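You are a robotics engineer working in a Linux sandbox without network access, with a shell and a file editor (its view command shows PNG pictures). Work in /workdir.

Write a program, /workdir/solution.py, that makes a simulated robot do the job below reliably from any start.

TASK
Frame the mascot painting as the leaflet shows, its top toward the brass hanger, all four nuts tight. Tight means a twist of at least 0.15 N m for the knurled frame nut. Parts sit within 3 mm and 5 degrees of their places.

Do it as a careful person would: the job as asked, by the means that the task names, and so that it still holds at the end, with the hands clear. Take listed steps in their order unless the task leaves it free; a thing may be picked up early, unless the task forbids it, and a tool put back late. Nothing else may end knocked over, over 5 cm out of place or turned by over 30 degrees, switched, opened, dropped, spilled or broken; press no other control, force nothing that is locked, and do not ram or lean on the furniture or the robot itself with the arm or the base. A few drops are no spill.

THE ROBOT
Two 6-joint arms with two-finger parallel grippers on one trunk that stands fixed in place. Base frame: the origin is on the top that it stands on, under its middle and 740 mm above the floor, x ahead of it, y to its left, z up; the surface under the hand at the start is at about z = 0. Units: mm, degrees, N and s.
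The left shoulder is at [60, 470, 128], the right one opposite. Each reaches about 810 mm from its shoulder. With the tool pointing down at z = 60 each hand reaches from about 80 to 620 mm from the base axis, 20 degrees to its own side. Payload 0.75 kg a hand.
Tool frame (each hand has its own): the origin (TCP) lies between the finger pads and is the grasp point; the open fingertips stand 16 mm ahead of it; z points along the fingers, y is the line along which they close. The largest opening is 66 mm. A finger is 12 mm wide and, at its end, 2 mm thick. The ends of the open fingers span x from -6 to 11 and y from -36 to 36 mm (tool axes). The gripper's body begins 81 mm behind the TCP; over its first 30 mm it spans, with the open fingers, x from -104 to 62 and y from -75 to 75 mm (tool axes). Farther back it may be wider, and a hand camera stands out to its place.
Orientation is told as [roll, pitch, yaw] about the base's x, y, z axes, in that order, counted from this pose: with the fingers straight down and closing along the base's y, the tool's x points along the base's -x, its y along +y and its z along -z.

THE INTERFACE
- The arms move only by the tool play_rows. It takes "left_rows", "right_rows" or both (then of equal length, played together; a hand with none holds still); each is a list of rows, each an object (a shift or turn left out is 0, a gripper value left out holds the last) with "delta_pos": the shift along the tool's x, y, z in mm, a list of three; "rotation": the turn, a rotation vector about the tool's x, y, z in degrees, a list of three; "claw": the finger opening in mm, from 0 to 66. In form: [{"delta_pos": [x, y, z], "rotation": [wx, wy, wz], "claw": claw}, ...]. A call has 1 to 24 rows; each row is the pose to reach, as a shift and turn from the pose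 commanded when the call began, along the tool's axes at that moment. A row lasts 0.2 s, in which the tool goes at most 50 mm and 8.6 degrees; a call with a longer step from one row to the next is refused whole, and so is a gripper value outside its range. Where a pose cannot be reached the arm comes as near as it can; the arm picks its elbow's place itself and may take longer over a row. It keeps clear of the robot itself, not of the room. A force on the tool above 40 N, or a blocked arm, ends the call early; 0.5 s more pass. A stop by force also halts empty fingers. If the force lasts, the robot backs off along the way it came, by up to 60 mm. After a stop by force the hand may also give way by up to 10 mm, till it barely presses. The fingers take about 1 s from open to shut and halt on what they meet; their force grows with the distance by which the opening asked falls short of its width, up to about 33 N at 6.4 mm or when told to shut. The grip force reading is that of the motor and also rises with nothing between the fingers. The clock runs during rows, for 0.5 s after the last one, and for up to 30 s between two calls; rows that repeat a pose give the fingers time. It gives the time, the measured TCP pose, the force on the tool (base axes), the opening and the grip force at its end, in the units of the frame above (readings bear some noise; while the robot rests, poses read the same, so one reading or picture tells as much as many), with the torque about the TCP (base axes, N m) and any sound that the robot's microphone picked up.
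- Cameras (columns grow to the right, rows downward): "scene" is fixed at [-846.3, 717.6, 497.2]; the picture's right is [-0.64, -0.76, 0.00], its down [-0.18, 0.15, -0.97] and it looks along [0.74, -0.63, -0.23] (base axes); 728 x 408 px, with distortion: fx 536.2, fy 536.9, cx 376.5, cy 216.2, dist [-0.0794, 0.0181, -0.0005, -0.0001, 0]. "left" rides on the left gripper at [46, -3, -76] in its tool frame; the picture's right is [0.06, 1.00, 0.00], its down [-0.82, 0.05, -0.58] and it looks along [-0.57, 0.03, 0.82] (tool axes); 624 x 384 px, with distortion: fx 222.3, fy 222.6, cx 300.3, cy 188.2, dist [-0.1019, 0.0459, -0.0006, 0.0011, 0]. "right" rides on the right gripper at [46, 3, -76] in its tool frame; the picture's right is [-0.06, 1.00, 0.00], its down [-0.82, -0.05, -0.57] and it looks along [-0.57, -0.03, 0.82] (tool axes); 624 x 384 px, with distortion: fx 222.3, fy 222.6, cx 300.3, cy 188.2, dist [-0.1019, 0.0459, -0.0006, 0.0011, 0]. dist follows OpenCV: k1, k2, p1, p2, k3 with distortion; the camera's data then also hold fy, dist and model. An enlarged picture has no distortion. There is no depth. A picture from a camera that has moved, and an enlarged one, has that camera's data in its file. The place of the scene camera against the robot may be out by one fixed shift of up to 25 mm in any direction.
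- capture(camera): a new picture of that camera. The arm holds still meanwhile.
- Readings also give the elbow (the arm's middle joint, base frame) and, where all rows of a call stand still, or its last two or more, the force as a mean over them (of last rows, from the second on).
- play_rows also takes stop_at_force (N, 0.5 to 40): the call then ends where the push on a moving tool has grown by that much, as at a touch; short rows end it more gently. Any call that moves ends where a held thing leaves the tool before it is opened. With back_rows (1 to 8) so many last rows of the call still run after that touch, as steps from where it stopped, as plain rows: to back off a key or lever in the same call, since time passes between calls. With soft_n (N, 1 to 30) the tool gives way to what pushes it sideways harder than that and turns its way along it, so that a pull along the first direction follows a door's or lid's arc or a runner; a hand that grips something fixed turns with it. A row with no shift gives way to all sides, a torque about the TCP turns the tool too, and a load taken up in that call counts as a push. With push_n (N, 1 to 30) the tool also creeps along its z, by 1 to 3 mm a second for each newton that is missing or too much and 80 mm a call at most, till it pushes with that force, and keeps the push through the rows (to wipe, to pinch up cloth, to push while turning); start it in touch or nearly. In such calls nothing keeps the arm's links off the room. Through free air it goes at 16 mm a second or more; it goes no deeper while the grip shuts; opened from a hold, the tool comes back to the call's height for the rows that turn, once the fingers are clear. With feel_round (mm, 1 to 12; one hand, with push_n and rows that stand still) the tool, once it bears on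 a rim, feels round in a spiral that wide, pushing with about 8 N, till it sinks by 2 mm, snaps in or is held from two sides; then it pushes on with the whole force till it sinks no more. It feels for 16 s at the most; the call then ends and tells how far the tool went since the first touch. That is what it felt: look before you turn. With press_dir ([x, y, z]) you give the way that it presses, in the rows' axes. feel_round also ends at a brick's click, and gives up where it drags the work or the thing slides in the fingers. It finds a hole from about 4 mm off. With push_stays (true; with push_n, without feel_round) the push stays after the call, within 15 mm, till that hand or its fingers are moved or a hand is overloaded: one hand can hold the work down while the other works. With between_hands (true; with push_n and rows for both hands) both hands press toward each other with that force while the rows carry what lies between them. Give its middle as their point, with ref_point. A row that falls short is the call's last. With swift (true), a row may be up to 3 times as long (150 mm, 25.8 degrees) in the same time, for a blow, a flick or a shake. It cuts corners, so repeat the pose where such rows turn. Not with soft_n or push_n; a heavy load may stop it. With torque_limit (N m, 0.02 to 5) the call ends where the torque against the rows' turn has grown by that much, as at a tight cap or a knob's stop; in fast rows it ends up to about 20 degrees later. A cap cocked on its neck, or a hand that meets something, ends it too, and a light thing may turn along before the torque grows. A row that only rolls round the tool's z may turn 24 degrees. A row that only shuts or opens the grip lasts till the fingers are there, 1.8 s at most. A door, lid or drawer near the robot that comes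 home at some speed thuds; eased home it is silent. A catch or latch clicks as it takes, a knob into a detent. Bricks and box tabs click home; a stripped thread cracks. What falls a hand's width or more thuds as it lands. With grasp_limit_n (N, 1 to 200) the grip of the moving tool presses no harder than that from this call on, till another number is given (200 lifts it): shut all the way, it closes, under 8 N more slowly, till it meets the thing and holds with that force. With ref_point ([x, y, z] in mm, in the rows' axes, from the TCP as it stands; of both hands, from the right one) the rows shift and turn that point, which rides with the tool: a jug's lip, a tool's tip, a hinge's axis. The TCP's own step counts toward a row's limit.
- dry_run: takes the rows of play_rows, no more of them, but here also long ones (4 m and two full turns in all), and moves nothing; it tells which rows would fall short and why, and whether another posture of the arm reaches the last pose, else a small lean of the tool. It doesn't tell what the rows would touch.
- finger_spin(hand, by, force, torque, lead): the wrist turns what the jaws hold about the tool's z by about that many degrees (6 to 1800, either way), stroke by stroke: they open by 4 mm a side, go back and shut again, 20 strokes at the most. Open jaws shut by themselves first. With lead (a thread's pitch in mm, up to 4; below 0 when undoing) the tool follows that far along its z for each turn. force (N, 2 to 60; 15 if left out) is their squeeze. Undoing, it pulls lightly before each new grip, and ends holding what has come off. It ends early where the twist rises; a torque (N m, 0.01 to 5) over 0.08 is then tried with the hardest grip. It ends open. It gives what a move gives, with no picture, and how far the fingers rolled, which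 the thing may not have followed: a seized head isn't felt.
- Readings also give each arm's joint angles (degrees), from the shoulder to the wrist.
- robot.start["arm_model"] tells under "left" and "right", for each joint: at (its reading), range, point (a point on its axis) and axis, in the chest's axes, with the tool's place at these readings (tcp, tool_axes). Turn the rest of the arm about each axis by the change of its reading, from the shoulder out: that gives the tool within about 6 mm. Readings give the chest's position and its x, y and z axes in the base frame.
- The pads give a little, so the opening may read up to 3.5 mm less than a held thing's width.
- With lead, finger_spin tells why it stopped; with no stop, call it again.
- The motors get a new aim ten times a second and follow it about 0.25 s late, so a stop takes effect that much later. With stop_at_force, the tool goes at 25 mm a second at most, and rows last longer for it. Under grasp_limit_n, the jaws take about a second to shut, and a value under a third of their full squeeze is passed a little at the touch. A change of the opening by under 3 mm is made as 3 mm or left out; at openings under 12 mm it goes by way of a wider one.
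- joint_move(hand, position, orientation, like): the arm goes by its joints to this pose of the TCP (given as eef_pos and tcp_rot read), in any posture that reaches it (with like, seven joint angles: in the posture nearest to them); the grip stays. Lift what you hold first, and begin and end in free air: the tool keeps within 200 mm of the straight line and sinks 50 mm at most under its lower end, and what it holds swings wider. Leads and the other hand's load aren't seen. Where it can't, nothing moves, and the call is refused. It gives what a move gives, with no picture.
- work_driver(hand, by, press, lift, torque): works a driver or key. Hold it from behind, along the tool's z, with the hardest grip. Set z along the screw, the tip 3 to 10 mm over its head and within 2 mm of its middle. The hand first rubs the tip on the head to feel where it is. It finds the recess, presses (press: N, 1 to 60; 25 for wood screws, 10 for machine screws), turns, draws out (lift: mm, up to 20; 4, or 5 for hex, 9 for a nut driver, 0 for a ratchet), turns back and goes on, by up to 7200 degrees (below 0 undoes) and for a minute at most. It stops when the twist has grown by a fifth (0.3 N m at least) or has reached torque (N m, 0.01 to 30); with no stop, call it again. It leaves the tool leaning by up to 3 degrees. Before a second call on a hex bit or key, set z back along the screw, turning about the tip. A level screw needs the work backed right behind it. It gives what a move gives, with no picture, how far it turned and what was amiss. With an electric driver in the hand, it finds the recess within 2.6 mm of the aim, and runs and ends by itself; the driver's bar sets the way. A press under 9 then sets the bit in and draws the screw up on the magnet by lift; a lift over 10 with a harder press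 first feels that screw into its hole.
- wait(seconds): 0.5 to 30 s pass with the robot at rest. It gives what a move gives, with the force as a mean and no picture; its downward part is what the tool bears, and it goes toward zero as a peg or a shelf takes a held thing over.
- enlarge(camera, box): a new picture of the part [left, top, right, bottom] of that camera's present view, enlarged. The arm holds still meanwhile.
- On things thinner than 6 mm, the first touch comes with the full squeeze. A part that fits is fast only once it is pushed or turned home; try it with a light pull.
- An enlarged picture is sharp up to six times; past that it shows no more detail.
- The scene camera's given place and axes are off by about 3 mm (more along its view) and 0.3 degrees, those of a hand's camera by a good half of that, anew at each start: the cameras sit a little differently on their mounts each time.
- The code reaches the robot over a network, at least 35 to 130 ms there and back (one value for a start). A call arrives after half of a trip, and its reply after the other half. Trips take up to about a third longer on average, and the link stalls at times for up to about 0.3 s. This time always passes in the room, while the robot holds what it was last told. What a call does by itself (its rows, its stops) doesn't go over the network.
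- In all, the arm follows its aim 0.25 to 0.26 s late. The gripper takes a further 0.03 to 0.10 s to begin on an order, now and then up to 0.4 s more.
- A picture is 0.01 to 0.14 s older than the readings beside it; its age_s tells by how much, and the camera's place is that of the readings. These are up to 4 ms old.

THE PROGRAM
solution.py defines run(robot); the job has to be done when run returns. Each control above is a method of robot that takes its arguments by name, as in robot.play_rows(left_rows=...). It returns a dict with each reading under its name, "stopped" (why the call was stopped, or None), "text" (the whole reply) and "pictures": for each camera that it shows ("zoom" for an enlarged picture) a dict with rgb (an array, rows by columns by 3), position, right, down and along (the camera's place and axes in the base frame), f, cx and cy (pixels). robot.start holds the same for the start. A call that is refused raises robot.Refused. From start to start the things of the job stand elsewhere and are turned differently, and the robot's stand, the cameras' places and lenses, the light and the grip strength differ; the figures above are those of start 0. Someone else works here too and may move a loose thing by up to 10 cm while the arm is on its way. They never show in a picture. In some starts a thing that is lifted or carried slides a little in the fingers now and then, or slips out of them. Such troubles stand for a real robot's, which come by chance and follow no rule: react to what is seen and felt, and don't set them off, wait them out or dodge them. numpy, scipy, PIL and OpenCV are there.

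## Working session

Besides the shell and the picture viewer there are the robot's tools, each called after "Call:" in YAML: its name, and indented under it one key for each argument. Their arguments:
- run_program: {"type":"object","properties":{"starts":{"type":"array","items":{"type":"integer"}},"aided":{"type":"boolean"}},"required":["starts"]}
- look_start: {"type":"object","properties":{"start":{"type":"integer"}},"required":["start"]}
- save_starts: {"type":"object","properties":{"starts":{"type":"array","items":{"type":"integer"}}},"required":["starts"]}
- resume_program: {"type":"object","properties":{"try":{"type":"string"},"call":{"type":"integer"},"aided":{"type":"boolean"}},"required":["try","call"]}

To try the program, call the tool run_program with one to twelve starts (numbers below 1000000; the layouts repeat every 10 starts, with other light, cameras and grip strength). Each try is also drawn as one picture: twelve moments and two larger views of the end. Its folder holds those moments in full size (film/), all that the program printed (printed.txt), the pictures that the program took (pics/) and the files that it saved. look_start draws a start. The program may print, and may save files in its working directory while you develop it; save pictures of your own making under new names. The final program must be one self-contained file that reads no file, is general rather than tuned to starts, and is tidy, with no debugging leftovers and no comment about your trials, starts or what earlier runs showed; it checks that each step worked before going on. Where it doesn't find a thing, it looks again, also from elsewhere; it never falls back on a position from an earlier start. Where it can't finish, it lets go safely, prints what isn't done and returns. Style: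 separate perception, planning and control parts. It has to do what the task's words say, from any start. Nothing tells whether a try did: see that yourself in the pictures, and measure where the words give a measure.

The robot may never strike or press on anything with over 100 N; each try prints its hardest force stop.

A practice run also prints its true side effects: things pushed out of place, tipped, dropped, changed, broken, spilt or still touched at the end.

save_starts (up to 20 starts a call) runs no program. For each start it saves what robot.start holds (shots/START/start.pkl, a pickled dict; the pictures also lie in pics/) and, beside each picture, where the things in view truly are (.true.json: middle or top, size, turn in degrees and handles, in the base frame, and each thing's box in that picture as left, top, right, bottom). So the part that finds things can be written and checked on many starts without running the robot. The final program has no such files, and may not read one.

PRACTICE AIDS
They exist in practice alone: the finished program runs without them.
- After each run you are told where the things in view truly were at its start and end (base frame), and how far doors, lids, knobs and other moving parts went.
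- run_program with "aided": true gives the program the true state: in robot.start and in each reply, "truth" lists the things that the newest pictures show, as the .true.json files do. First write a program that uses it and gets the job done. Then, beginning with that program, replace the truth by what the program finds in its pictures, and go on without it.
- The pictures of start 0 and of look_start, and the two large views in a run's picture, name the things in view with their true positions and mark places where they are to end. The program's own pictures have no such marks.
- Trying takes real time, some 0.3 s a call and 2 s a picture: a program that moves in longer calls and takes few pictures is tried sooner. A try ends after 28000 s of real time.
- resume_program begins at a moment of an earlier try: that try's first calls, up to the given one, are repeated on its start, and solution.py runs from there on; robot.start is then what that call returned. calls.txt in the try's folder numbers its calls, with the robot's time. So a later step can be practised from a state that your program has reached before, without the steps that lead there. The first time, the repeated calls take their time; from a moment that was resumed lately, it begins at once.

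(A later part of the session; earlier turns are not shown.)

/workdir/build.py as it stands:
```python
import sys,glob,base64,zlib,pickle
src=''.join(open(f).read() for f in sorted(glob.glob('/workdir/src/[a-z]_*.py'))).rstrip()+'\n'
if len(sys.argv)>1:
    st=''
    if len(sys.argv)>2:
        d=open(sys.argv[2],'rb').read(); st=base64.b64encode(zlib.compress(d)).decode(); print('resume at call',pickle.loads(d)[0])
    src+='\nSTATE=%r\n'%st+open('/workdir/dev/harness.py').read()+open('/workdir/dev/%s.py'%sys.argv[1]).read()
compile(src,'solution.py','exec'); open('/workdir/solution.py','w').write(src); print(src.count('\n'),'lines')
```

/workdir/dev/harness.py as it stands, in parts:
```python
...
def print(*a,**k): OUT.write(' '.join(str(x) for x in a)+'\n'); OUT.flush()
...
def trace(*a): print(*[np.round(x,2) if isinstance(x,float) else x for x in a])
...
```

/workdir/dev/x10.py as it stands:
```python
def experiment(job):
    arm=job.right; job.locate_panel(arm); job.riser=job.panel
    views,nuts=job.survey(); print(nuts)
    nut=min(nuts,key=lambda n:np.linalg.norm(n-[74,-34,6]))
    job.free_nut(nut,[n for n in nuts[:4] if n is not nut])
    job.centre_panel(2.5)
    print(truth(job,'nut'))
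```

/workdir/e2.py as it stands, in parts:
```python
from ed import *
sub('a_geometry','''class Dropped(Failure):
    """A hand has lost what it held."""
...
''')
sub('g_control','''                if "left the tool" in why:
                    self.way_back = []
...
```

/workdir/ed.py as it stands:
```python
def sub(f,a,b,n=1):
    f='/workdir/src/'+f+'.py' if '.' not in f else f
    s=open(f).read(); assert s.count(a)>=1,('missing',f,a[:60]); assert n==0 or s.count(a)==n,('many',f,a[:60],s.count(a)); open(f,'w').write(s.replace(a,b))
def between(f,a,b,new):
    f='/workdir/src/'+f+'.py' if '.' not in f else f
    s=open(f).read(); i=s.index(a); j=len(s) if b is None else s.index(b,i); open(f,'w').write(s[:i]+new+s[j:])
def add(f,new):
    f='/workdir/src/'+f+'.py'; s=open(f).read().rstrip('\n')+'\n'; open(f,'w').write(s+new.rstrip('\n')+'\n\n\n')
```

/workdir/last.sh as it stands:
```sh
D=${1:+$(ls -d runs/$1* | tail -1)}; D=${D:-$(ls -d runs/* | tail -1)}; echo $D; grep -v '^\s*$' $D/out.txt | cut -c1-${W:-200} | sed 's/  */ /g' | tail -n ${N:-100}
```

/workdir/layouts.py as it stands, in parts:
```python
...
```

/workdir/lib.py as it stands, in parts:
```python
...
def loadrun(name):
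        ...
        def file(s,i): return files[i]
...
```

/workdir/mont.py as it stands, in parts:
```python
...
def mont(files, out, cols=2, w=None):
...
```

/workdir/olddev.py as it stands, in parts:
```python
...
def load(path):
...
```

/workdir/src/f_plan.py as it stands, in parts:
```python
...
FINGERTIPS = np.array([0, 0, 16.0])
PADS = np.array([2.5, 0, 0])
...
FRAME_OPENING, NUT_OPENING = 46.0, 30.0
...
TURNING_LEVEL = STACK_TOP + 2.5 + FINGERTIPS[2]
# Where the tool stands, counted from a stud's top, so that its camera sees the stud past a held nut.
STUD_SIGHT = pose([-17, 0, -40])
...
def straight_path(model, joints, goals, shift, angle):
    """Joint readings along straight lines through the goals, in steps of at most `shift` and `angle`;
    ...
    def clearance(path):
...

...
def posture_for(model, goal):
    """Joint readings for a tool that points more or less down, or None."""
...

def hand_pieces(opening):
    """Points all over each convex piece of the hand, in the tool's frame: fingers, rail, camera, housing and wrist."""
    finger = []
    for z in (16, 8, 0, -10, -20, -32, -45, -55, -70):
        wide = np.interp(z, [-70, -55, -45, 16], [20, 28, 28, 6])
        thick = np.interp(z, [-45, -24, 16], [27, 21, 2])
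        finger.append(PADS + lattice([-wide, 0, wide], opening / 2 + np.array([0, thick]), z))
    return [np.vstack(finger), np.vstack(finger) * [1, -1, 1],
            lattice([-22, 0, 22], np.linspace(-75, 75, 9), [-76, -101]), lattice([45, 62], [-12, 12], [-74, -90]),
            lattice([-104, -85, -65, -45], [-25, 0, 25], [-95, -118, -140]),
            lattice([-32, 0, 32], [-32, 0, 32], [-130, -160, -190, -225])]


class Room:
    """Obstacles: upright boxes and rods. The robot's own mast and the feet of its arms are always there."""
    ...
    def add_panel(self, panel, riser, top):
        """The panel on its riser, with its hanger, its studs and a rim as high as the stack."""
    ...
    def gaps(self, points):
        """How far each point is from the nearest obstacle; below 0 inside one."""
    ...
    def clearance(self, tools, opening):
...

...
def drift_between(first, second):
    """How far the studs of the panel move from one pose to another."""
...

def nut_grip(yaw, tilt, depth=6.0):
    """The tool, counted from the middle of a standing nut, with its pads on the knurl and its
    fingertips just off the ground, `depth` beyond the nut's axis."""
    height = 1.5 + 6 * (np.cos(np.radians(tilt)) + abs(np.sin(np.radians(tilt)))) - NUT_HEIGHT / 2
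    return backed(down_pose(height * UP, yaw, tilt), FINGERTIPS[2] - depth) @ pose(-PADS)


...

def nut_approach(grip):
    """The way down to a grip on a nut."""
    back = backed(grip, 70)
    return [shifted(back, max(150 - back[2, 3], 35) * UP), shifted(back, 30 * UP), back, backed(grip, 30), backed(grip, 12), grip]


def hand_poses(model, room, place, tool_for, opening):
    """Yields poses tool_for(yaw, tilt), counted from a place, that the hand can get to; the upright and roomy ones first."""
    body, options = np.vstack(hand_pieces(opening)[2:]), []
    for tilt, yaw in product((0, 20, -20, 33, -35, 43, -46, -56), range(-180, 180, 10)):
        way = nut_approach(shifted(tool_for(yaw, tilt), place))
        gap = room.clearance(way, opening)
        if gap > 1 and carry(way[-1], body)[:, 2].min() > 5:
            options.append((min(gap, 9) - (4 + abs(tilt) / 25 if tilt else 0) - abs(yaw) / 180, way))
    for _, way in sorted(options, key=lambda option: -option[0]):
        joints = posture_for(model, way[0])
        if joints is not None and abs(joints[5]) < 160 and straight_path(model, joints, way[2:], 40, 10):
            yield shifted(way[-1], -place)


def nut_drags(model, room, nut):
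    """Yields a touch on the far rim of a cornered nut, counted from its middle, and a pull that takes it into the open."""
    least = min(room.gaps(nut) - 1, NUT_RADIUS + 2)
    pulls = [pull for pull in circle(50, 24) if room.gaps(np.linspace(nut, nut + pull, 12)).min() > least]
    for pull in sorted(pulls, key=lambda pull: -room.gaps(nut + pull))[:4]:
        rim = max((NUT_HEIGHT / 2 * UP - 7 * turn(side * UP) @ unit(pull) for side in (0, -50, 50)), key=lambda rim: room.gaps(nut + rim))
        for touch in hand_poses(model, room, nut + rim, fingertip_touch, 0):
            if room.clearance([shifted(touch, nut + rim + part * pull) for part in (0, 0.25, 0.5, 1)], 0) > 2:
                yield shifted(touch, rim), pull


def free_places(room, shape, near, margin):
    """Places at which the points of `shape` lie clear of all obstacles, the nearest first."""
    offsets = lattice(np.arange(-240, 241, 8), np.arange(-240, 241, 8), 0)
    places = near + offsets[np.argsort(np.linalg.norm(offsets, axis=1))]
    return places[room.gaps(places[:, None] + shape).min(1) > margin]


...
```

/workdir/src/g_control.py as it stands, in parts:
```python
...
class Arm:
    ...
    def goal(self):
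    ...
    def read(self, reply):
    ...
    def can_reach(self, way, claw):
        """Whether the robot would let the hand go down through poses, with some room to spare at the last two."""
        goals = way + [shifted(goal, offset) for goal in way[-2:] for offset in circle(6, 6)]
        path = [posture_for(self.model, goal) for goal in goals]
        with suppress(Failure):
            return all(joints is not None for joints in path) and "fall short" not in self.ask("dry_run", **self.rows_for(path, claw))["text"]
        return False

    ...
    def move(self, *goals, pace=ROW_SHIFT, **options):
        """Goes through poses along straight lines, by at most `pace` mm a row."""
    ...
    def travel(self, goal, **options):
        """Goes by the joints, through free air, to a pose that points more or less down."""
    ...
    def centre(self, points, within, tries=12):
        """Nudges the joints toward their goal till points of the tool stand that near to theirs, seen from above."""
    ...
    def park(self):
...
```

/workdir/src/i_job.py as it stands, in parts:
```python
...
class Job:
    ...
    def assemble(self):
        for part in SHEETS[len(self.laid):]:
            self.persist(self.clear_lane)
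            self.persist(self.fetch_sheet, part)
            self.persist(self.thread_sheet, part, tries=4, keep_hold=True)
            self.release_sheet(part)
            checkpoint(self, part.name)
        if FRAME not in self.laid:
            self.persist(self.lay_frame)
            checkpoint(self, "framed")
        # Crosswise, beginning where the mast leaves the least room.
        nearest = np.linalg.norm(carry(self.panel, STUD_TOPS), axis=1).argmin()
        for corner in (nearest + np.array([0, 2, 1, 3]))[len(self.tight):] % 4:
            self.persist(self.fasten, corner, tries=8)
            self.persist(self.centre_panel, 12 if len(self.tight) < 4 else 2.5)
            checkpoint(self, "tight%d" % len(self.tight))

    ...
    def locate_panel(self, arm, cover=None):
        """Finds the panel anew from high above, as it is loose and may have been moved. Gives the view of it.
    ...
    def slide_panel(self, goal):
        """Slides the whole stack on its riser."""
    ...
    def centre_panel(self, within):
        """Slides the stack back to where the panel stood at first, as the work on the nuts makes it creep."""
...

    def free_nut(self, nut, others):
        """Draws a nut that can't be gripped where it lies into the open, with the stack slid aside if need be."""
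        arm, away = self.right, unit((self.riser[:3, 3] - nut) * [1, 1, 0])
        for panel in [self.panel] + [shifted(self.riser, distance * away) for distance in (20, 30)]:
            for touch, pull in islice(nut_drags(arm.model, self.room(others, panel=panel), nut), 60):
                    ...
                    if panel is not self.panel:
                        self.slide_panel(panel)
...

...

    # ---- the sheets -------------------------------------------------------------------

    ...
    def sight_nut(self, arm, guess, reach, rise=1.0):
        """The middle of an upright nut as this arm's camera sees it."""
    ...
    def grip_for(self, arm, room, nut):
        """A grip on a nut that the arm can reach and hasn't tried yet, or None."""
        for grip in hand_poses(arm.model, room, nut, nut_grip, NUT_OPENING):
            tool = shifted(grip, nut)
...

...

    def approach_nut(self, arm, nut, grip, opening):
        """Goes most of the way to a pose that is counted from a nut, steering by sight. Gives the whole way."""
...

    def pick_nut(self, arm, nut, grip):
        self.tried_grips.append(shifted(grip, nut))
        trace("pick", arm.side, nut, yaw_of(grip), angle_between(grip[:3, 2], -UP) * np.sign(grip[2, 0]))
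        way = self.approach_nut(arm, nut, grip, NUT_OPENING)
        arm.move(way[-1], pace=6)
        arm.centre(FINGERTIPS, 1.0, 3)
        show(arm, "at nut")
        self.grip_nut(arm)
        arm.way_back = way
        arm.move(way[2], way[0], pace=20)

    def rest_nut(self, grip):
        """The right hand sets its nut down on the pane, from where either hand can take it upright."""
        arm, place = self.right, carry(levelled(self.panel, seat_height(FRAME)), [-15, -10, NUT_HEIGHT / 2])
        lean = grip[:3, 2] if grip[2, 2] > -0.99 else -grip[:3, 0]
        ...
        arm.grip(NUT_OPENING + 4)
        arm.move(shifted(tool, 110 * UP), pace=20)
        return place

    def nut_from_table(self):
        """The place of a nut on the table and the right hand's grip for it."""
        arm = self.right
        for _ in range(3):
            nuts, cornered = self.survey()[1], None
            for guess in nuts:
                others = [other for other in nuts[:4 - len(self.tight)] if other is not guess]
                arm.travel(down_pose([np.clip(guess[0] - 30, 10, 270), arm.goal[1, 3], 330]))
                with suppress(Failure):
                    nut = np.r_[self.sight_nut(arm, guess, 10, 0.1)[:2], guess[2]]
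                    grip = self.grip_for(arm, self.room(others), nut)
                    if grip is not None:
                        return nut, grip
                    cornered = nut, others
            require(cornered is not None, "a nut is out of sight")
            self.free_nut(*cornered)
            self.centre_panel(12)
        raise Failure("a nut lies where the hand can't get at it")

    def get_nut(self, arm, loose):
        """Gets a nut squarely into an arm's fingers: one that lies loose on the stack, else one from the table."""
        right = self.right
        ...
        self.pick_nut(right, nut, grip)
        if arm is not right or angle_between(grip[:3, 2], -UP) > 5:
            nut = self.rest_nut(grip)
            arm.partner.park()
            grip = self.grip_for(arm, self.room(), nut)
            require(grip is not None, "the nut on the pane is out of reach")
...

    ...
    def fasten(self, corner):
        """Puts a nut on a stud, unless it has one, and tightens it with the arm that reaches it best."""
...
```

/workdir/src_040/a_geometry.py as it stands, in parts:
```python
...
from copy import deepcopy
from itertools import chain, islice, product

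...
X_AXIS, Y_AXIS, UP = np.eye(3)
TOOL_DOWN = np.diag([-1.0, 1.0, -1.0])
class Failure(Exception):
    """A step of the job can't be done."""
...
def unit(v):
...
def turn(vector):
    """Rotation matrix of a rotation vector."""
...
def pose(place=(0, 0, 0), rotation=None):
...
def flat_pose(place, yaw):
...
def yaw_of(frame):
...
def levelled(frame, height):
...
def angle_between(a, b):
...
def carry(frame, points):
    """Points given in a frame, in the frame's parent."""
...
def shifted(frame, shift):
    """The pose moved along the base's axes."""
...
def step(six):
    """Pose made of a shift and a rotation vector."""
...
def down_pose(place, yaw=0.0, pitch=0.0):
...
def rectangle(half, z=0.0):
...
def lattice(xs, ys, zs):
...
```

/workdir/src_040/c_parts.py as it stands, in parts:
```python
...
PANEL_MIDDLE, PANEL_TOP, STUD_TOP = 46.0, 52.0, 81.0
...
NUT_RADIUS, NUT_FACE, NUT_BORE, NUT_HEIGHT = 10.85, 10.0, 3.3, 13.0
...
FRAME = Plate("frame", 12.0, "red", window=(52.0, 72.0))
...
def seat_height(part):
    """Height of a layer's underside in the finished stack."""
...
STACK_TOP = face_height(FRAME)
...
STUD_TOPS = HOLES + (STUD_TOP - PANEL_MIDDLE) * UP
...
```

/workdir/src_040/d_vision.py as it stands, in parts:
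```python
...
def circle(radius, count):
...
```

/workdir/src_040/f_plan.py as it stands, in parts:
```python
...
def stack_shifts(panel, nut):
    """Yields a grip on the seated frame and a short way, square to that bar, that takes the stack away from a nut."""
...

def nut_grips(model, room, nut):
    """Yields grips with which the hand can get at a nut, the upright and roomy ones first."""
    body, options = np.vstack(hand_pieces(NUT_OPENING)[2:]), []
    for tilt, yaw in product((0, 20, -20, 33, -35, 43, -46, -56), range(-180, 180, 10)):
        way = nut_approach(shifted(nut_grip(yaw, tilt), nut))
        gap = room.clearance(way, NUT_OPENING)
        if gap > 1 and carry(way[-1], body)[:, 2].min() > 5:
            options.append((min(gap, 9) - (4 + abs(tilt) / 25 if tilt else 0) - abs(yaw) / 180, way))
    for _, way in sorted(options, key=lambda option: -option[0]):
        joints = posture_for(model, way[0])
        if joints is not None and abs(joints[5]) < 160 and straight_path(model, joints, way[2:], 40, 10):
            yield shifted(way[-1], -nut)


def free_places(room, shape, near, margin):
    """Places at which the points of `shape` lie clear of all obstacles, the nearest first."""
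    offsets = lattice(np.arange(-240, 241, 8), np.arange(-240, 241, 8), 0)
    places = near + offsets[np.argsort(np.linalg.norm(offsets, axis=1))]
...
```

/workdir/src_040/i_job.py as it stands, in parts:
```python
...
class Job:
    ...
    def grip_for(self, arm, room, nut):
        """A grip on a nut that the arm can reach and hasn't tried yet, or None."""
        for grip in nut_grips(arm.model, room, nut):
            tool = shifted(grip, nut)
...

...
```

Call:
resume_program:
  try: "040_start8"
  call: 280
  aided: true

```text
start 8: the program ran to its end; ended at 585 s after 164 calls; force stops 0; side effects: none; picture: runs/044_start8/film.png
truly, at the start (base frame, mm): mascot painting middle [129.0, 222.0, 86.0], turned 5.0 degrees; cream window mount middle [121.0, 318.0, 86.0], turned 5.0 degrees; clear acrylic pane middle [125.0, 270.0, 86.0], turned 5.0 degrees; red picture frame middle [205.0, -176.0, 6.0], turned -87.0 degrees; knurled frame nut middle [76.0, -33.0, 7.0], turned -95.0 degrees; knurled frame nut middle [28.0, -83.0, 7.0], turned -82.0 degrees; knurled frame nut middle [13.0, -257.0, 7.0], turned -64.0 degrees; knurled frame nut middle [-7.0, -307.0, 7.0], turned -80.0 degrees; slotted sheet stand middle [125.0, 268.0, 13.0], turned -85.0 degrees; frame back panel middle [174.0, 50.0, 61.0], turned -90.0 degrees; leaflet middle [473.0, -22.0, 133.0], turned -108.0 degrees
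truly, at the end (base frame, mm): mascot painting middle [159.0, 51.0, 54.0], turned -90.0 degrees; cream window mount middle [160.0, 52.0, 56.0], turned -90.0 degrees; clear acrylic pane middle [160.0, 52.0, 59.0], turned -90.0 degrees; red picture frame middle [158.0, 52.0, 67.0], turned -90.0 degrees; knurled frame nut middle [76.0, -38.0, 10.0], turned -83.0 degrees; knurled frame nut middle [28.0, -83.0, 7.0], turned -82.0 degrees; knurled frame nut middle [13.0, -257.0, 7.0], turned -64.0 degrees; knurled frame nut middle [-7.0, -307.0, 7.0], turned -80.0 degrees; frame back panel middle [173.0, 52.0, 61.0], turned -90.0 degrees; slotted sheet stand middle [125.0, 270.0, 13.0], turned -85.0 degrees; leaflet middle [473.0, -22.0, 133.0], turned -108.0 degrees
```

```bash
cd /workdir && N=24 W=170 sh last.sh | grep -v "^at frame"; cat > t1.py <<'E'
exec(open('lib.py').read())
st,log,V=loadrun(sys.argv[1]); mont([V.file(int(i)) for i in sys.argv[4:]],'t.png',int(sys.argv[2]),int(sys.argv[3]))
E
cp t1.py vw.py; python3 vw.py 044 4 330 8 9 10 11
```

```text
runs/044_start8
locate 1 0.88 0.86 [-1.38 0.41 0.37] [-0.43 -1. 0.26 -0.16 0.08 -0.2 ] [168.89 52.56] [([173.0, 52.0, 61.0], -90.0)]
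[array([ 72. , -34. , 6.5]), array([ 26. , -86. , 6.5]), array([ 12. , -260. , 6.5]), array([ -6. , -310. , 6.5]), array([376. , -34. , 6.5])]
slide panel [21.15 21.28 0. ]
locate 6 0.9 0.78 [21.07 22.87 0.89] [-0.03 -0.87 0.2 -0.14 -0.07 0.02] [189.58 75.15] [([192.0, 74.0, 61.0], -89.0)]
drag [ 72. -34. 6.5] [ 19.13 -46.19 0. ] -50.0 -35.0
nut 7 0.77 60 [ 74.2 -35.2 6.8] [ 2.2 -1.16 0.29]
nut 8 0.77 60 [ 73.9 -35. 6.6] [-0.26 0.12 0.09]
9
10 [-1. -6. 5.3]
dragged r t549 p [ 85.3 -79.8 27.3] dp [-2.5 1. -0.8] dq [ 0.45 0.16 0.03 0.46 -0.33 -0.18] F [ 0.1 2.1 -0.1] M [-0.07 0.02 0. ] w 0.0
11
locate 13 0.9 0.84 [ 0.16 0.62 -0. ] [-0.31 -0.73 0.19 -0. 0.08 0.07] [189.44 75.22] [([192.0, 74.0, 61.0], -89.0)]
slide panel [-21.35 -21.79 -0.96]
locate 15 0.78 0.8 [-23.18 -21.6 -1.03] [ 1.36 -0.34 0.52 -0.25 -0.02 -0.37] [168.49 52.57] [([173.0, 52.0, 61.0], -90.0)]
[([76.0, -38.0, 10.0], -83.0, 47, [-5.0, 25.0]), ([28.0, -83.0, 7.0], -82.0, 0, [0.0, 13.0]), ([13.0, -257.0, 7.0], -64.0, 0, [0.0, 13.0]), ([-7.0, -307.0, 7.0], -80.0, 0
END t 584.3 calls 444 views 16 cpu 15
```

View /workdir/t.png

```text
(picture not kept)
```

```bash
cd /workdir && cat > t3.py <<'E'
exec(open('lib.py').read())
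riser=flat_pose([156,50,46],0); nut=np.array([74,-35,6.5])
def pinch(yaw,tilt,side):
    return down_pose(3.5*UP,yaw,tilt)@pose(side*4.5*X_AXIS-FINGERTIPS-PADS+1.5*UP)
for s in ([0,30,0],[21,21,0],[28,28,0],[35,0,0]):
    room=Room(); room.add_panel(shifted(riser,np.array(s)),riser,STACK_TOP); res=[]
    for side in (-1,1):
      for tilt,yaw in product((0,6,-6,12,-12,20,-20,33,-35,43,-46,-56),range(-180,180,10)):
        T=shifted(pinch(yaw,tilt,side),nut); d=round(np.degrees(np.arctan2(-T[1,2],-T[0,2])))
        if abs(tilt)>12 and d<-70: continue
        res.append((round(room.clearance(nut_approach(T),27),1),side,yaw,tilt))
    print(s,sorted(res)[::-1][:8])
E
python3 t3.py | sed 's/np.float64//g'; python3 layouts.py | cut -c1-200
```

```text
[0, 30, 0] [((-4.5), 1, 20, 0), ((-4.5), -1, -160, 0), ((-5.1), 1, 110, -56), ((-5.8), 1, 110, -46), ((-6.3), 1, 110, -12), ((-6.3), -1, -70, 12), ((-6.5), -1, 110, -35), ((-6.5), -1, -100, 12)]
[21, 21, 0] [((-0.2), 1, 20, 6), ((-0.2), -1, -160, -6), ((-0.6), -1, 10, -6), ((-0.9), 1, 30, 12), ((-0.9), -1, -150, -12), ((-1.2), 1, 10, 0), ((-1.2), -1, 30, 0), ((-1.2), -1, -170, 0)]
[28, 28, 0] [((2.8), 1, 10, 6), ((1.9), -1, -170, -6), ((0.7), 1, 30, 12), ((0.7), -1, -150, -12), ((0.6), 1, 20, 12), ((0.2), 1, 20, 6), ((0.2), -1, -160, -6), ((0.2), -1, -160, -12)]
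[35, 0, 0] [((2.8), 1, 10, 6), ((1.9), -1, -170, -6), ((0.2), 1, 20, 6), ((0.2), -1, -160, -6), ((-0.1), 1, -160, 0), ((-0.1), -1, 20, 0), ((-0.2), 1, 10, 12), ((-0.2), -1, -170, -12)]
0 panel 174,-50 -90; nut 46,-143 ; nut 39,-243 ; nut 43,-319 ; nut -24,-274 ; leaf 425,-130 -85; leaf 424,-130 -85; frame 196,-274 -99; stand 209,233 -96
1 panel 174,50 -90; nut 82,-130 ; nut -6,-217 ; nut 17,-325 ; nut 50,-55 ; leaf 466,-65 -81; frame 226,-225 -84; stand 153,245 -84
2 panel 174,-50 -90; nut -4,-157 ; nut 62,-271 ; nut -3,-218 ; nut 74,-351 ; leaf 468,-86 -101; frame 195,-246 -82; stand 166,203 -77
3 panel 174,50 -90; nut 71,-100 ; nut 40,-156 ; nut 7,-242 ; nut 63,-269 ; leaf 480,4 -83; frame 189,-243 -87; stand 192,304 -65
4 panel 174,50 -90; nut 56,-112 ; nut 76,-179 ; nut -2,-222 ; nut 133,-340 ; leaf 452,186 -76; frame 215,-186 -70; stand 185,257 -99
5 panel 174,50 -90; nut 74,-52 ; nut -31,-121 ; nut 19,-174 ; nut 45,-287 ; leaf 475,42 -96; frame 214,-181 -77; stand 217,258 -73
6 panel 174,-50 -90; nut 169,-161 ; nut 67,-172 ; nut 130,-314 ; nut 137,-374 ; leaf 403,65 -86; frame 270,-335 -97; stand 130,235 -120
7 panel 174,-50 -90; nut 34,-114 ; nut 80,-226 ; nut 87,-295 ; nut -8,-341 ; leaf 435,-65 -84; frame 206,-265 -93; stand 136,247 -59
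8 panel 174,50 -90; nut 76,-33 ; nut 28,-83 ; nut 13,-257 ; nut -7,-307 ; leaf 473,-22 -108; frame 205,-176 -87; stand 125,268 -85
9 panel 174,-50 -90; nut 21,-136 ; nut -20,-219 ; nut -6,-345 ; nut 45,-305 ; leaf 494,-48 -92; frame 193,-262 -73; stand 204,179 -109
```

```bash
cd /workdir && cat > t3.py <<'E'
exec(open('lib.py').read())
import re
st,log,views=pickle.load(open('runs/040_start8/log.pkl','rb'))
seen=set(); last=None
for i,(n,kw,r) in enumerate(log):
    if n in('play_rows','joint_move') and isinstance(r,dict): last=r
    if n=='dry_run' and i>690:
        T0=pose(last['right_eef_pos'],Rotation.from_euler('xyz',last['right_tcp_rot'],degrees=True).as_matrix()@TOOL_DOWN)
        rows=kw['right_rows']
        if len(rows)<18: continue
        T=T0@step(np.r_[rows[5]['delta_pos'],rows[5]['rotation']])
        key=(int(round(np.degrees(np.arctan2(-T[1,2],-T[0,2])),-1)),round(angle_between(T[:3,2],-UP)*np.sign(T[2,0])/3)*3)
        if key in seen: continue
        seen.add(key); t=r['text']
        if len(seen)==2: print(t[:900])
        print(key,re.findall(r'row \d+: [^;]*; short by [\d.]+ mm',t)[:1], re.findall(r'fall short[^(]*',t)[:1])
E
python3 t3.py | sed 's/the arm would meet the robot.s //g' | cut -c1-900 | head -40
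```

```text
(-110, -48) ["row 4: body; short by 10.0 mm"] ['fall short: row 4, 5, 6, 7, 8, 9, 10, 11, 12, 13, 14, 15, 16, 17, 18 ']
right hand would fall short: row 1, 2, 3, 4, 5, 6, 7, 8, 9, 10, 11, 12, 13, 14, 15, 16, 17, 18 (row 1: joint 6 at its end (1 is at the shoulder); short by 63.0 mm and 30.0 degrees; no clear posture reaches the last pose from here)
(-110, 45) ['row 1: joint 6 at its end (1 is at the shoulder); short by 63.0 mm'] ['fall short: row 1, 2, 3, 4, 5, 6, 7, 8, 9, 10, 11, 12, 13, 14, 15, 16, 17, 18 ']
(-110, -57) ["row 4: body; short by 11.0 mm"] ['fall short: row 4, 5, 6, 7, 8, 9, 10, 11, 12, 13, 14, 15, 16, 17, 18 ']
(-120, -48) ["row 4: body; short by 23.0 mm"] ['fall short: row 4, 5, 6, 7, 8, 9, 10, 11, 12, 13, 14, 15, 16, 17, 18 ']
(-120, 45) ['row 1: joint 6 at its end (1 is at the shoulder); short by 84.0 mm'] ['fall short: row 1, 2, 3, 4, 5, 6, 7, 8, 9, 10, 11, 12, 13, 14, 15, 16, 17, 18 ']
(-120, -57) ["row 4: body; short by 25.0 mm"] ['fall short: row 4, 5, 6, 7, 8, 9, 10, 11, 12, 13, 14, 15, 16, 17, 18 ']
(-100, -57) ["row 5: body; short by 18.0 mm"] ['fall short: row 5, 6, 7, 8, 9, 10, 11, 13, 14, 15, 16, 17, 18 ']
(-90, -33) ["row 5: body; short by 7.0 mm"] ['fall short: row 5, 6, 7, 8, 9, 10, 13, 14, 15, 16, 17, 18 ']
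(-100, -48) ["row 5: body; short by 16.0 mm"] ['fall short: row 5, 6, 7, 8, 9, 10, 11, 12, 13, 14, 15, 16, 17, 18 ']
(-80, -57) ["row 14: body; short by 5.0 mm"] ['fall short: row 14, 15, 16 ']
(-80, -48) ["row 6: body; short by 7.0 mm"] ['fall short: row 6, 9, 14, 15, 16 ']
(-100, 45) ['row 1: joint 6 at its end (1 is at the shoulder); short by 30.0 mm'] ['fall short: row 1, 2, 3, 4, 5, 6, 7, 8, 9, 10, 11, 12, 13, 14, 15, 16, 17, 18 ']
(-80, 45) ["row 6: body; short by 11.0 mm"] ['fall short: row 6, 9, 14, 15, 16 ']
(-100, -36) ["row 5: body; short by 17.0 mm"] ['fall short: row 5, 6, 7, 8, 9, 10, 11, 12, 13, 14, 15, 16, 17, 18 ']
(-70, -57) [] []
(-80, 42) ["row 6: body; short by 9.0 mm"] ['fall short: row 6, 9, 14, 15, 16 ']
(-80, -45) ["row 6: body; short by 6.0 mm"] ['fall short: row 6, 9, 14, 15, 16 ']
(-80, -33) ["row 6: body; short by 7.0 mm"] ['fall short: row 6, 9, 14, 15, 16 ']
(-70, -45) [] []
(-80, 33) ["row 6: body; short by 3.0 mm"] ['fall short: row 6, 9, 14, 15, 16 ']
(-70, 42) [] []
(-90, -36) ["row 5: body; short by 7.0 mm"] ['fall short: row 5, 6, 7, 8, 9, 10, 13, 14, 15, 16, 17, 18 ']
(-80, -36) ["row 6: body; short by 9.0 mm"] ['fall short: row 6, 9, 13, 14, 15, 16 ']
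(-60, -57) [] []
(-90, -18) ["row 5: body; short by 15.0 mm"] ['fall short: row 5, 6, 7, 8, 9, 10, 11, 12, 13, 14, 15, 16, 17, 18 ']
(-110, -36) ["row 4: body; short by 9.0 mm"] ['fall short: row 4, 5, 6, 7, 8, 9, 10, 11, 12, 13, 14, 15, 16, 17, 18 ']
(-110, 33) ['row 1: joint 6 at its end (1 is at the shoulder); short by 51.0 mm'] ['fall short: row 1, 2, 3, 4, 5, 6, 7, 8, 9, 10, 11, 12, 13, 14, 15, 16, 17, 18 ']
(-70, 33) ["row 15: body; short by 6.0 mm"] ['fall short: row 15 ']
(-70, -36) ["row 15: body; short by 5.0 mm"] ['fall short: row 15 ']
(-60, -36) [] []
(-60, 33) [] []
(-50, 42) [] []
(-50, -45) [] []
```

```bash
cd /workdir && cat > e1.py <<'E'
from ed import *
sub('f_plan','''        rim = max((NUT_HEIGHT / 2 * UP - 7 * turn(side * UP) @ unit(pull) for side in (0, -50, 50)), key=lambda rim: room.gaps(nut + rim))
''','''        rim = NUT_HEIGHT / 2 * UP - 3.5 * unit(pull)
''')
sub('f_plan','for part in (0, 0.25, 0.5, 1)], 0) > 2:','for part in (0, 0.25, 0.5, 1)], 0) > -1:')
sub('f_plan','tool_for, opening):','tool_for, opening, margin=1):')
sub('f_plan','if gap > 1 and carry','if gap > margin and carry')
sub('f_plan','fingertip_touch, 0):','fingertip_touch, 0, -1):')
E
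python3 e1.py; sed -i 's/    job.free_nut(nut,\[n for n in nuts\[:4\] if n is not nut\])/    job.free_nut(np.r_[job.sight_nut(arm,nut,10,0.1)[:2],6.5],[n for n in nuts[:4] if n is not nut])/' dev/x10.py; python3 build.py x10 runs/040_start8/ck_framed.pkl
```

```text
resume at call 280
2219 lines
```

Call:
resume_program:
  try: "040_start8"
  call: 280
  aided: true

```text
start 8: the program ran to its end; ended at 539 s after 128 calls; force stops 1, the hardest at 49 N; side effects: none; picture: runs/045_start8/film.png
truly, at the start (base frame, mm): mascot painting middle [129.0, 222.0, 86.0], turned 5.0 degrees; cream window mount middle [121.0, 318.0, 86.0], turned 5.0 degrees; clear acrylic pane middle [125.0, 270.0, 86.0], turned 5.0 degrees; red picture frame middle [205.0, -176.0, 6.0], turned -87.0 degrees; knurled frame nut middle [76.0, -33.0, 7.0], turned -95.0 degrees; knurled frame nut middle [28.0, -83.0, 7.0], turned -82.0 degrees; knurled frame nut middle [13.0, -257.0, 7.0], turned -64.0 degrees; knurled frame nut middle [-7.0, -307.0, 7.0], turned -80.0 degrees; slotted sheet stand middle [125.0, 268.0, 13.0], turned -85.0 degrees; frame back panel middle [174.0, 50.0, 61.0], turned -90.0 degrees; leaflet middle [473.0, -22.0, 133.0], turned -108.0 degrees
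truly, at the end (base frame, mm): mascot painting middle [179.0, 73.0, 54.0], turned -89.0 degrees; cream window mount middle [179.0, 73.0, 56.0], turned -89.0 degrees; clear acrylic pane middle [179.0, 73.0, 59.0], turned -89.0 degrees; red picture frame middle [180.0, 74.0, 67.0], turned -89.0 degrees; knurled frame nut middle [76.0, -33.0, 7.0], turned -95.0 degrees; knurled frame nut middle [28.0, -83.0, 7.0], turned -82.0 degrees; knurled frame nut middle [13.0, -257.0, 7.0], turned -64.0 degrees; knurled frame nut middle [-7.0, -307.0, 7.0], turned -80.0 degrees; frame back panel middle [193.0, 74.0, 61.0], turned -89.0 degrees; slotted sheet stand middle [125.0, 270.0, 13.0], turned -85.0 degrees; leaflet middle [473.0, -22.0, 133.0], turned -108.0 degrees
```

```bash
cd /workdir && N=24 W=120 sh last.sh | grep -v "^at frame\|^locate";  python3 vw.py 045 4 330 9 10 11 12
```

```text
runs/045_start8
drag [ 73.16 -33.38 6.5 ] [ 19.13 -46.19 0. ] 130.0 33.0
nut 8 0.97 59 [ 74.9 -33.9 7.8] [ 1.75 -0.57 1.3 ]
nut 9 0.97 35 [ 75. -34. 7.2] [ 0.11 -0.04 0.7 ]
STOP [ 79.24 -40.91 43.53] stopped in row 3 (right hand): the force on the tool passed its limit at 49 N (the readings 
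Traceback (most recent call last):
 File "solution.py", line 2209, in run
 experiment(job)
 ~~~~~~~~~~^^^^^
 File "solution.py", line 2217, in experiment
 job.free_nut(np.r_[job.sight_nut(arm,nut,10,0.1)[:2],6.5],[n for n in nuts[:4] if n is not nut])
 ~~~~~~~~~~~~^^^^^^^^^^^^^^^^^^^^^^^^^^^^^^^^^^^^^^^^^^^^^^^^^^^^^^^^^^^^^^^^^^^^^^^^^^^^^^^^^^^^
 File "solution.py", line 1738, in free_nut
 return self.drag_nut(nut, touch, pull)
 ~~~~~~~~~~~~~^^^^^^^^^^^^^^^^^^
 File "solution.py", line 1747, in drag_nut
 arm.centre(FINGERTIPS, 1.0, 3)
 ~~~~~~~~~~^^^^^^^^^^^^^^^^^^^^
 File "solution.py", line 1425, in centre
 self.play([goal + push, goal + push, goal])
 ~~~~~~~~~^^^^^^^^^^^^^^^^^^^^^^^^^^^^^^^^^^
 File "solution.py", line 1372, in play
 raise Failure(f"the {self.side} arm was stopped: {why}")
<run_path>.Failure: the right arm was stopped: stopped in row 3 (right hand): the force on the tool passed its limit at 
END t 539.0 calls 408 views 10 cpu 13Traceback (most recent call last):
  File "/workdir/vw.py", line 2, in <module>
    st,log,V=loadrun(sys.argv[1]); mont([V.file(int(i)) for i in sys.argv[4:]],'t.png',int(sys.argv[2]),int(sys.argv[3]))
                                         ~~~~~~^^^^^^^^
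  File "<string>", line 26, in file
IndexError: list index out of range
```

View /workdir/t.png

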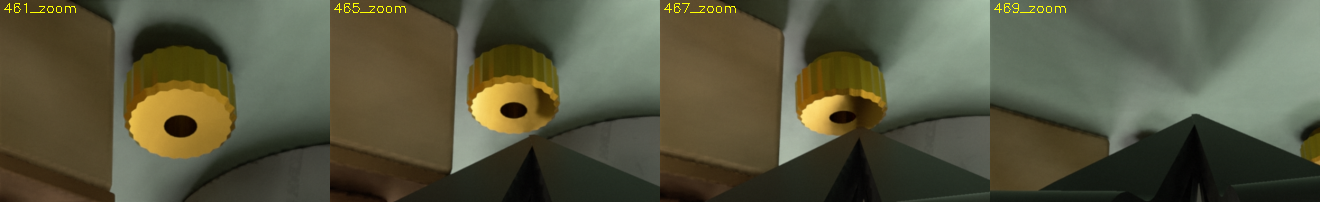

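```bash
cd /workdir && cat > e1.py <<'E'
from ed import *
sub('f_plan','for z in (16, 8, 0, -10, -20, -32, -45, -55, -70):','for z in np.r_[16:-46:-5, -55, -70]:')
sub('f_plan','lattice([-wide, 0, wide], opening','lattice(np.linspace(-wide, wide, 2 + int(wide / 3.5)), opening')
E
python3 e1.py; cat > t3.py <<'E'
exec(open('lib.py').read())
riser=flat_pose([157,50,46],0); nut=np.array([74,-34,6.5])
def ng(yaw,tilt,lean,aside,depth=6):
    T=down_pose([0,0,0],yaw,tilt)@pose([0,0,0],turn(lean*X_AXIS))@pose(aside*X_AXIS-PADS-FINGERTIPS+depth*UP)
    low=carry(T,np.vstack(hand_pieces(27)[:2]))[:,2].min()
    return shifted(T,(1.5-6.5-low)*UP)
print(len(np.vstack(hand_pieces(27))))
for s in ([21,21,0],[28,28,0],[32,10,0]):
    room=Room(); room.add_panel(shifted(riser,np.array(s)),riser,STACK_TOP); res=[]
    for aside,lean,tilt,yaw in product((-3.5,3.5),(-18,18),(0,12,-12,20,-20,33,-35,-46),range(-180,180,10)):
        T=shifted(ng(yaw,tilt,lean,aside),nut); d=round(np.degrees(np.arctan2(-T[1,2],-T[0,2])))
        if not -85<d<0: continue
        res.append((round(room.clearance(nut_approach(T)[3:],27),1),aside,lean,tilt,yaw,d))
    print(s,sorted(res)[::-1][:8])
E
python3 t3.py | sed 's/np.float64//g'
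```

```text
526
[21, 21, 0] [((3.2), -3.5, 18, 12, -140, -83), ((2.9), 3.5, -18, 0, 40, -50), ((2.9), -3.5, 18, 0, -140, -50), ((2.8), 3.5, -18, 0, 10, -80), ((2.8), -3.5, 18, 0, -170, -80), ((2.3), 3.5, -18, -12, 40, -83), ((1.2), 3.5, -18, 0, 30, -60), ((1.2), -3.5, 18, 0, -150, -60)]
[28, 28, 0] [((5.4), 3.5, -18, 0, 30, -60), ((4.5), -3.5, 18, 0, -150, -60), ((4.3), 3.5, -18, 0, 20, -70), ((4.3), -3.5, 18, 0, -160, -70), ((3.2), -3.5, 18, 12, -140, -83), ((2.9), 3.5, -18, 0, 40, -50), ((2.9), -3.5, 18, 0, -140, -50), ((2.8), 3.5, -18, 0, 10, -80)]
[32, 10, 0] [((5.4), 3.5, -18, 0, 30, -60), ((4.5), -3.5, 18, 0, -150, -60), ((4.3), 3.5, -18, 0, 20, -70), ((4.3), -3.5, 18, 0, -160, -70), ((3.2), -3.5, 18, 12, -140, -83), ((2.8), 3.5, -18, 0, 10, -80), ((2.8), -3.5, 18, 0, -170, -80), ((2.3), 3.5, -18, -12, 40, -83)]
```

```bash
cd /workdir && cat > e1.py <<'E'
from ed import *
between('f_plan','def nut_grip(','def nut_approach(','''def stack_shifts(riser, nut):
    """Yields poses of the panel on its riser that leave more room round a nut."""
    for distance, side in product((20, 32), (0, -30, 30)):
        yield shifted(riser, distance * turn(side * UP) @ unit((riser[:3, 3] - nut) * [1, 1, 0]))


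def nut_grip(yaw, tilt, slant=0, aside=0):
    """The tool, counted from the middle of a standing nut, with its pads on the knurl and its fingertips just
    off the ground. It leans by `tilt` about the line of closing and by `slant` across that."""
    tool = down_pose([0, 0, 0], yaw, tilt) @ pose(rotation=turn(slant * X_AXIS)) @ pose([aside, 0, 6] - PADS - FINGERTIPS)
    tips = carry(tool, PADS + FINGERTIPS + rectangle((6, NUT_OPENING / 2)))
    return shifted(tool, (1.5 - NUT_HEIGHT / 2 - tips[:, 2].min()) * UP)


''')
between('f_plan','def hand_poses(','def free_places(','''def nut_grips(model, room, nut):
    """Yields grips with which the hand can get at a nut, the upright and roomy ones first."""
    body, options = np.vstack(hand_pieces(NUT_OPENING)[2:]), []
    kinds = [(tilt, 0, 0) for tilt in (0, 20, -20, 33, -35, 43, -46, -56)] + list(product([0], (-18, 18), (-3, 3)))
    for (tilt, slant, aside), yaw in product(kinds, range(-180, 180, 10)):
        way = nut_approach(shifted(nut_grip(yaw, tilt, slant, aside), nut))
        if carry(way[-1], body)[:, 2].min() > 5 and room.clearance(way[-1:], NUT_OPENING) > 1:
            gap = room.clearance(way, NUT_OPENING)
            if gap > 1:
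                options.append((min(gap, 9) - 4 * bool(tilt) - abs(tilt) / 25 - abs(slant) / 2 - abs(yaw) / 180, way))
    for _, way in sorted(options, key=lambda option: -option[0]):
        joints = posture_for(model, way[0])
        if joints is not None and abs(joints[5]) < 160 and straight_path(model, joints, way[2:], 40, 10):
            yield shifted(way[-1], -nut)


''')
sub('f_plan','def hand_pieces(opening):','@cache\ndef hand_pieces(opening):')
sub('f_plan','# Where the tool stands, counted','# Where a nut is set down on the pane, in the panel\'s frame.\nNUT_REST = np.array([-15, -10, seat_height(FRAME) + NUT_HEIGHT / 2 - PANEL_MIDDLE])\n# Where the tool stands, counted')
sub('a_geometry','from itertools','from functools import cache\nfrom itertools')
between('i_job','    def free_nut(','    # ---- the sheets','')
sub('i_job','for grip in hand_poses(arm.model, room, nut, nut_grip, NUT_OPENING):','for grip in nut_grips(arm.model, room, nut):')
between('i_job','    def approach_nut(','        arm.move(way[-1], pace=6)','''    def pick_nut(self, arm, nut, grip):
        way, seen = nut_approach(shifted(grip, nut)), nut
        self.tried_grips.append(way[-1])
        trace("pick", arm.side, nut, yaw_of(grip), angle_between(grip[:3, 2], -UP) * np.sign(grip[2, 0]), grip[2, 1])
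        arm.travel(way[0], claw=NUT_OPENING)
        for stop, reach in ((2, 15), (3, 5)):
            arm.move(way[stop], pace=20)
            arm.centre(FINGERTIPS, reach / 4)
            seen = self.sight_nut(arm, np.r_[seen[:2], nut[2]], reach)
            way = nut_approach(shifted(grip, seen))
''')
sub('i_job','arm, place = self.right, carry(levelled(self.panel, seat_height(FRAME)), [-15, -10, NUT_HEIGHT / 2])','arm, place = self.right, carry(self.panel, NUT_REST)')
sub('i_job','''        arm.move(shifted(tool, 110 * UP), pace=20)
        return place
''','''        arm.move(shifted(tool, 110 * UP), pace=20)
''')
between('i_job','    def nut_from_table(','    def get_nut(','''    def nut_from_table(self):
        """The place of a nut on the table and the right hand's grip for it. Slides the stack aside if that is in the way."""
        arm, nuts, cornered = self.right, self.survey()[1], []
        for guess in nuts:
            others = [other for other in nuts[:4 - len(self.tight)] if other is not guess]
            arm.travel(down_pose([np.clip(guess[0] - 30, 10, 270), arm.goal[1, 3], 330]))
            with suppress(Failure):
                nut = np.r_[self.sight_nut(arm, guess, 10, 0.1)[:2], guess[2]]
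                grip = self.grip_for(arm, self.room(others), nut)
                if grip is not None:
                    return nut, grip
                cornered.append((nut, others))
        for nut, others in cornered:
            for panel in stack_shifts(self.riser, nut):
                grip = self.grip_for(arm, self.room(others, panel=panel), nut)
                if grip is not None:
                    self.slide_panel(shifted(panel, 4 * unit((panel - self.riser)[:3, 3])))
                    return nut, self.grip_for(arm, self.room(others), nut)
        raise Failure("a nut lies where the hand can't get at it" if cornered else "a nut is out of sight")

''')
sub('i_job','''        if arm is not right or angle_between(grip[:3, 2], -UP) > 5:
            nut = self.rest_nut(grip)
            arm.partner.park()
''','''        shifted_aside = drift_between(self.panel, self.riser) > 15
        if arm is not right or angle_between(grip[:3, 2], -UP) > 5 or shifted_aside:
            self.rest_nut(grip)
            if shifted_aside:
                self.centre_panel(10)
            nut = carry(self.panel, NUT_REST)
            arm.partner.park()
''')
sub('i_job','12 if len(self.tight) < 4 else 2.5','10 if len(self.tight) < 4 else 2.5')
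sub('g_control','for offset in circle(6, 6)]','for offset in circle(5, 6)]')
E
python3 e1.py; cat > dev/x10.py <<'E'
def experiment(job):
    arm=job.right; job.locate_panel(arm); job.riser=job.panel
    sv=job.survey
    def survey():
        v,n=sv(); return v,[min(n,key=lambda n:np.linalg.norm(n-[74,-34,6]))]
    job.survey=survey
    job.fasten(np.linalg.norm(carry(job.panel, STUD_TOPS), axis=1).argmin())
    job.centre_panel(2.5)
E
python3 build.py x10 runs/040_start8/ck_framed.pkl
```

```text
resume at call 280
2189 lines
```

Call:
resume_program:
  try: "040_start8"
  call: 280
  aided: true

```text
start 8: the program ran to its end; ended at 480 s after 34 calls; force stops 0; side effects: none; picture: runs/046_start8/film.png
truly, at the start (base frame, mm): mascot painting middle [129.0, 222.0, 86.0], turned 5.0 degrees; cream window mount middle [121.0, 318.0, 86.0], turned 5.0 degrees; clear acrylic pane middle [125.0, 270.0, 86.0], turned 5.0 degrees; red picture frame middle [205.0, -176.0, 6.0], turned -87.0 degrees; knurled frame nut middle [76.0, -33.0, 7.0], turned -95.0 degrees; knurled frame nut middle [28.0, -83.0, 7.0], turned -82.0 degrees; knurled frame nut middle [13.0, -257.0, 7.0], turned -64.0 degrees; knurled frame nut middle [-7.0, -307.0, 7.0], turned -80.0 degrees; slotted sheet stand middle [125.0, 268.0, 13.0], turned -85.0 degrees; frame back panel middle [174.0, 50.0, 61.0], turned -90.0 degrees; leaflet middle [473.0, -22.0, 133.0], turned -108.0 degrees
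truly, at the end (base frame, mm): mascot painting middle [158.0, 50.0, 54.0], turned -90.0 degrees; cream window mount middle [159.0, 51.0, 56.0], turned -90.0 degrees; clear acrylic pane middle [159.0, 51.0, 59.0], turned -90.0 degrees; red picture frame middle [158.0, 52.0, 67.0], turned -89.0 degrees; knurled frame nut middle [76.0, -33.0, 7.0], turned -95.0 degrees; knurled frame nut middle [28.0, -83.0, 7.0], turned -82.0 degrees; knurled frame nut middle [13.0, -257.0, 7.0], turned -64.0 degrees; knurled frame nut middle [-7.0, -307.0, 7.0], turned -80.0 degrees; slotted sheet stand middle [125.0, 270.0, 13.0], turned -85.0 degrees; frame back panel middle [173.0, 52.0, 61.0], turned -90.0 degrees
```

```bash
cd /workdir && N=64 W=170 sh last.sh | grep -v "^at frame\|^locate\|^dab\|^nut\|^ "
```

```text
runs/046_start8
on stack [] [] []
Traceback (most recent call last):
<run_path>.Failure: a nut lies where the hand can't get at it
END t 473.0 calls 314 views 8 cpu 5
```

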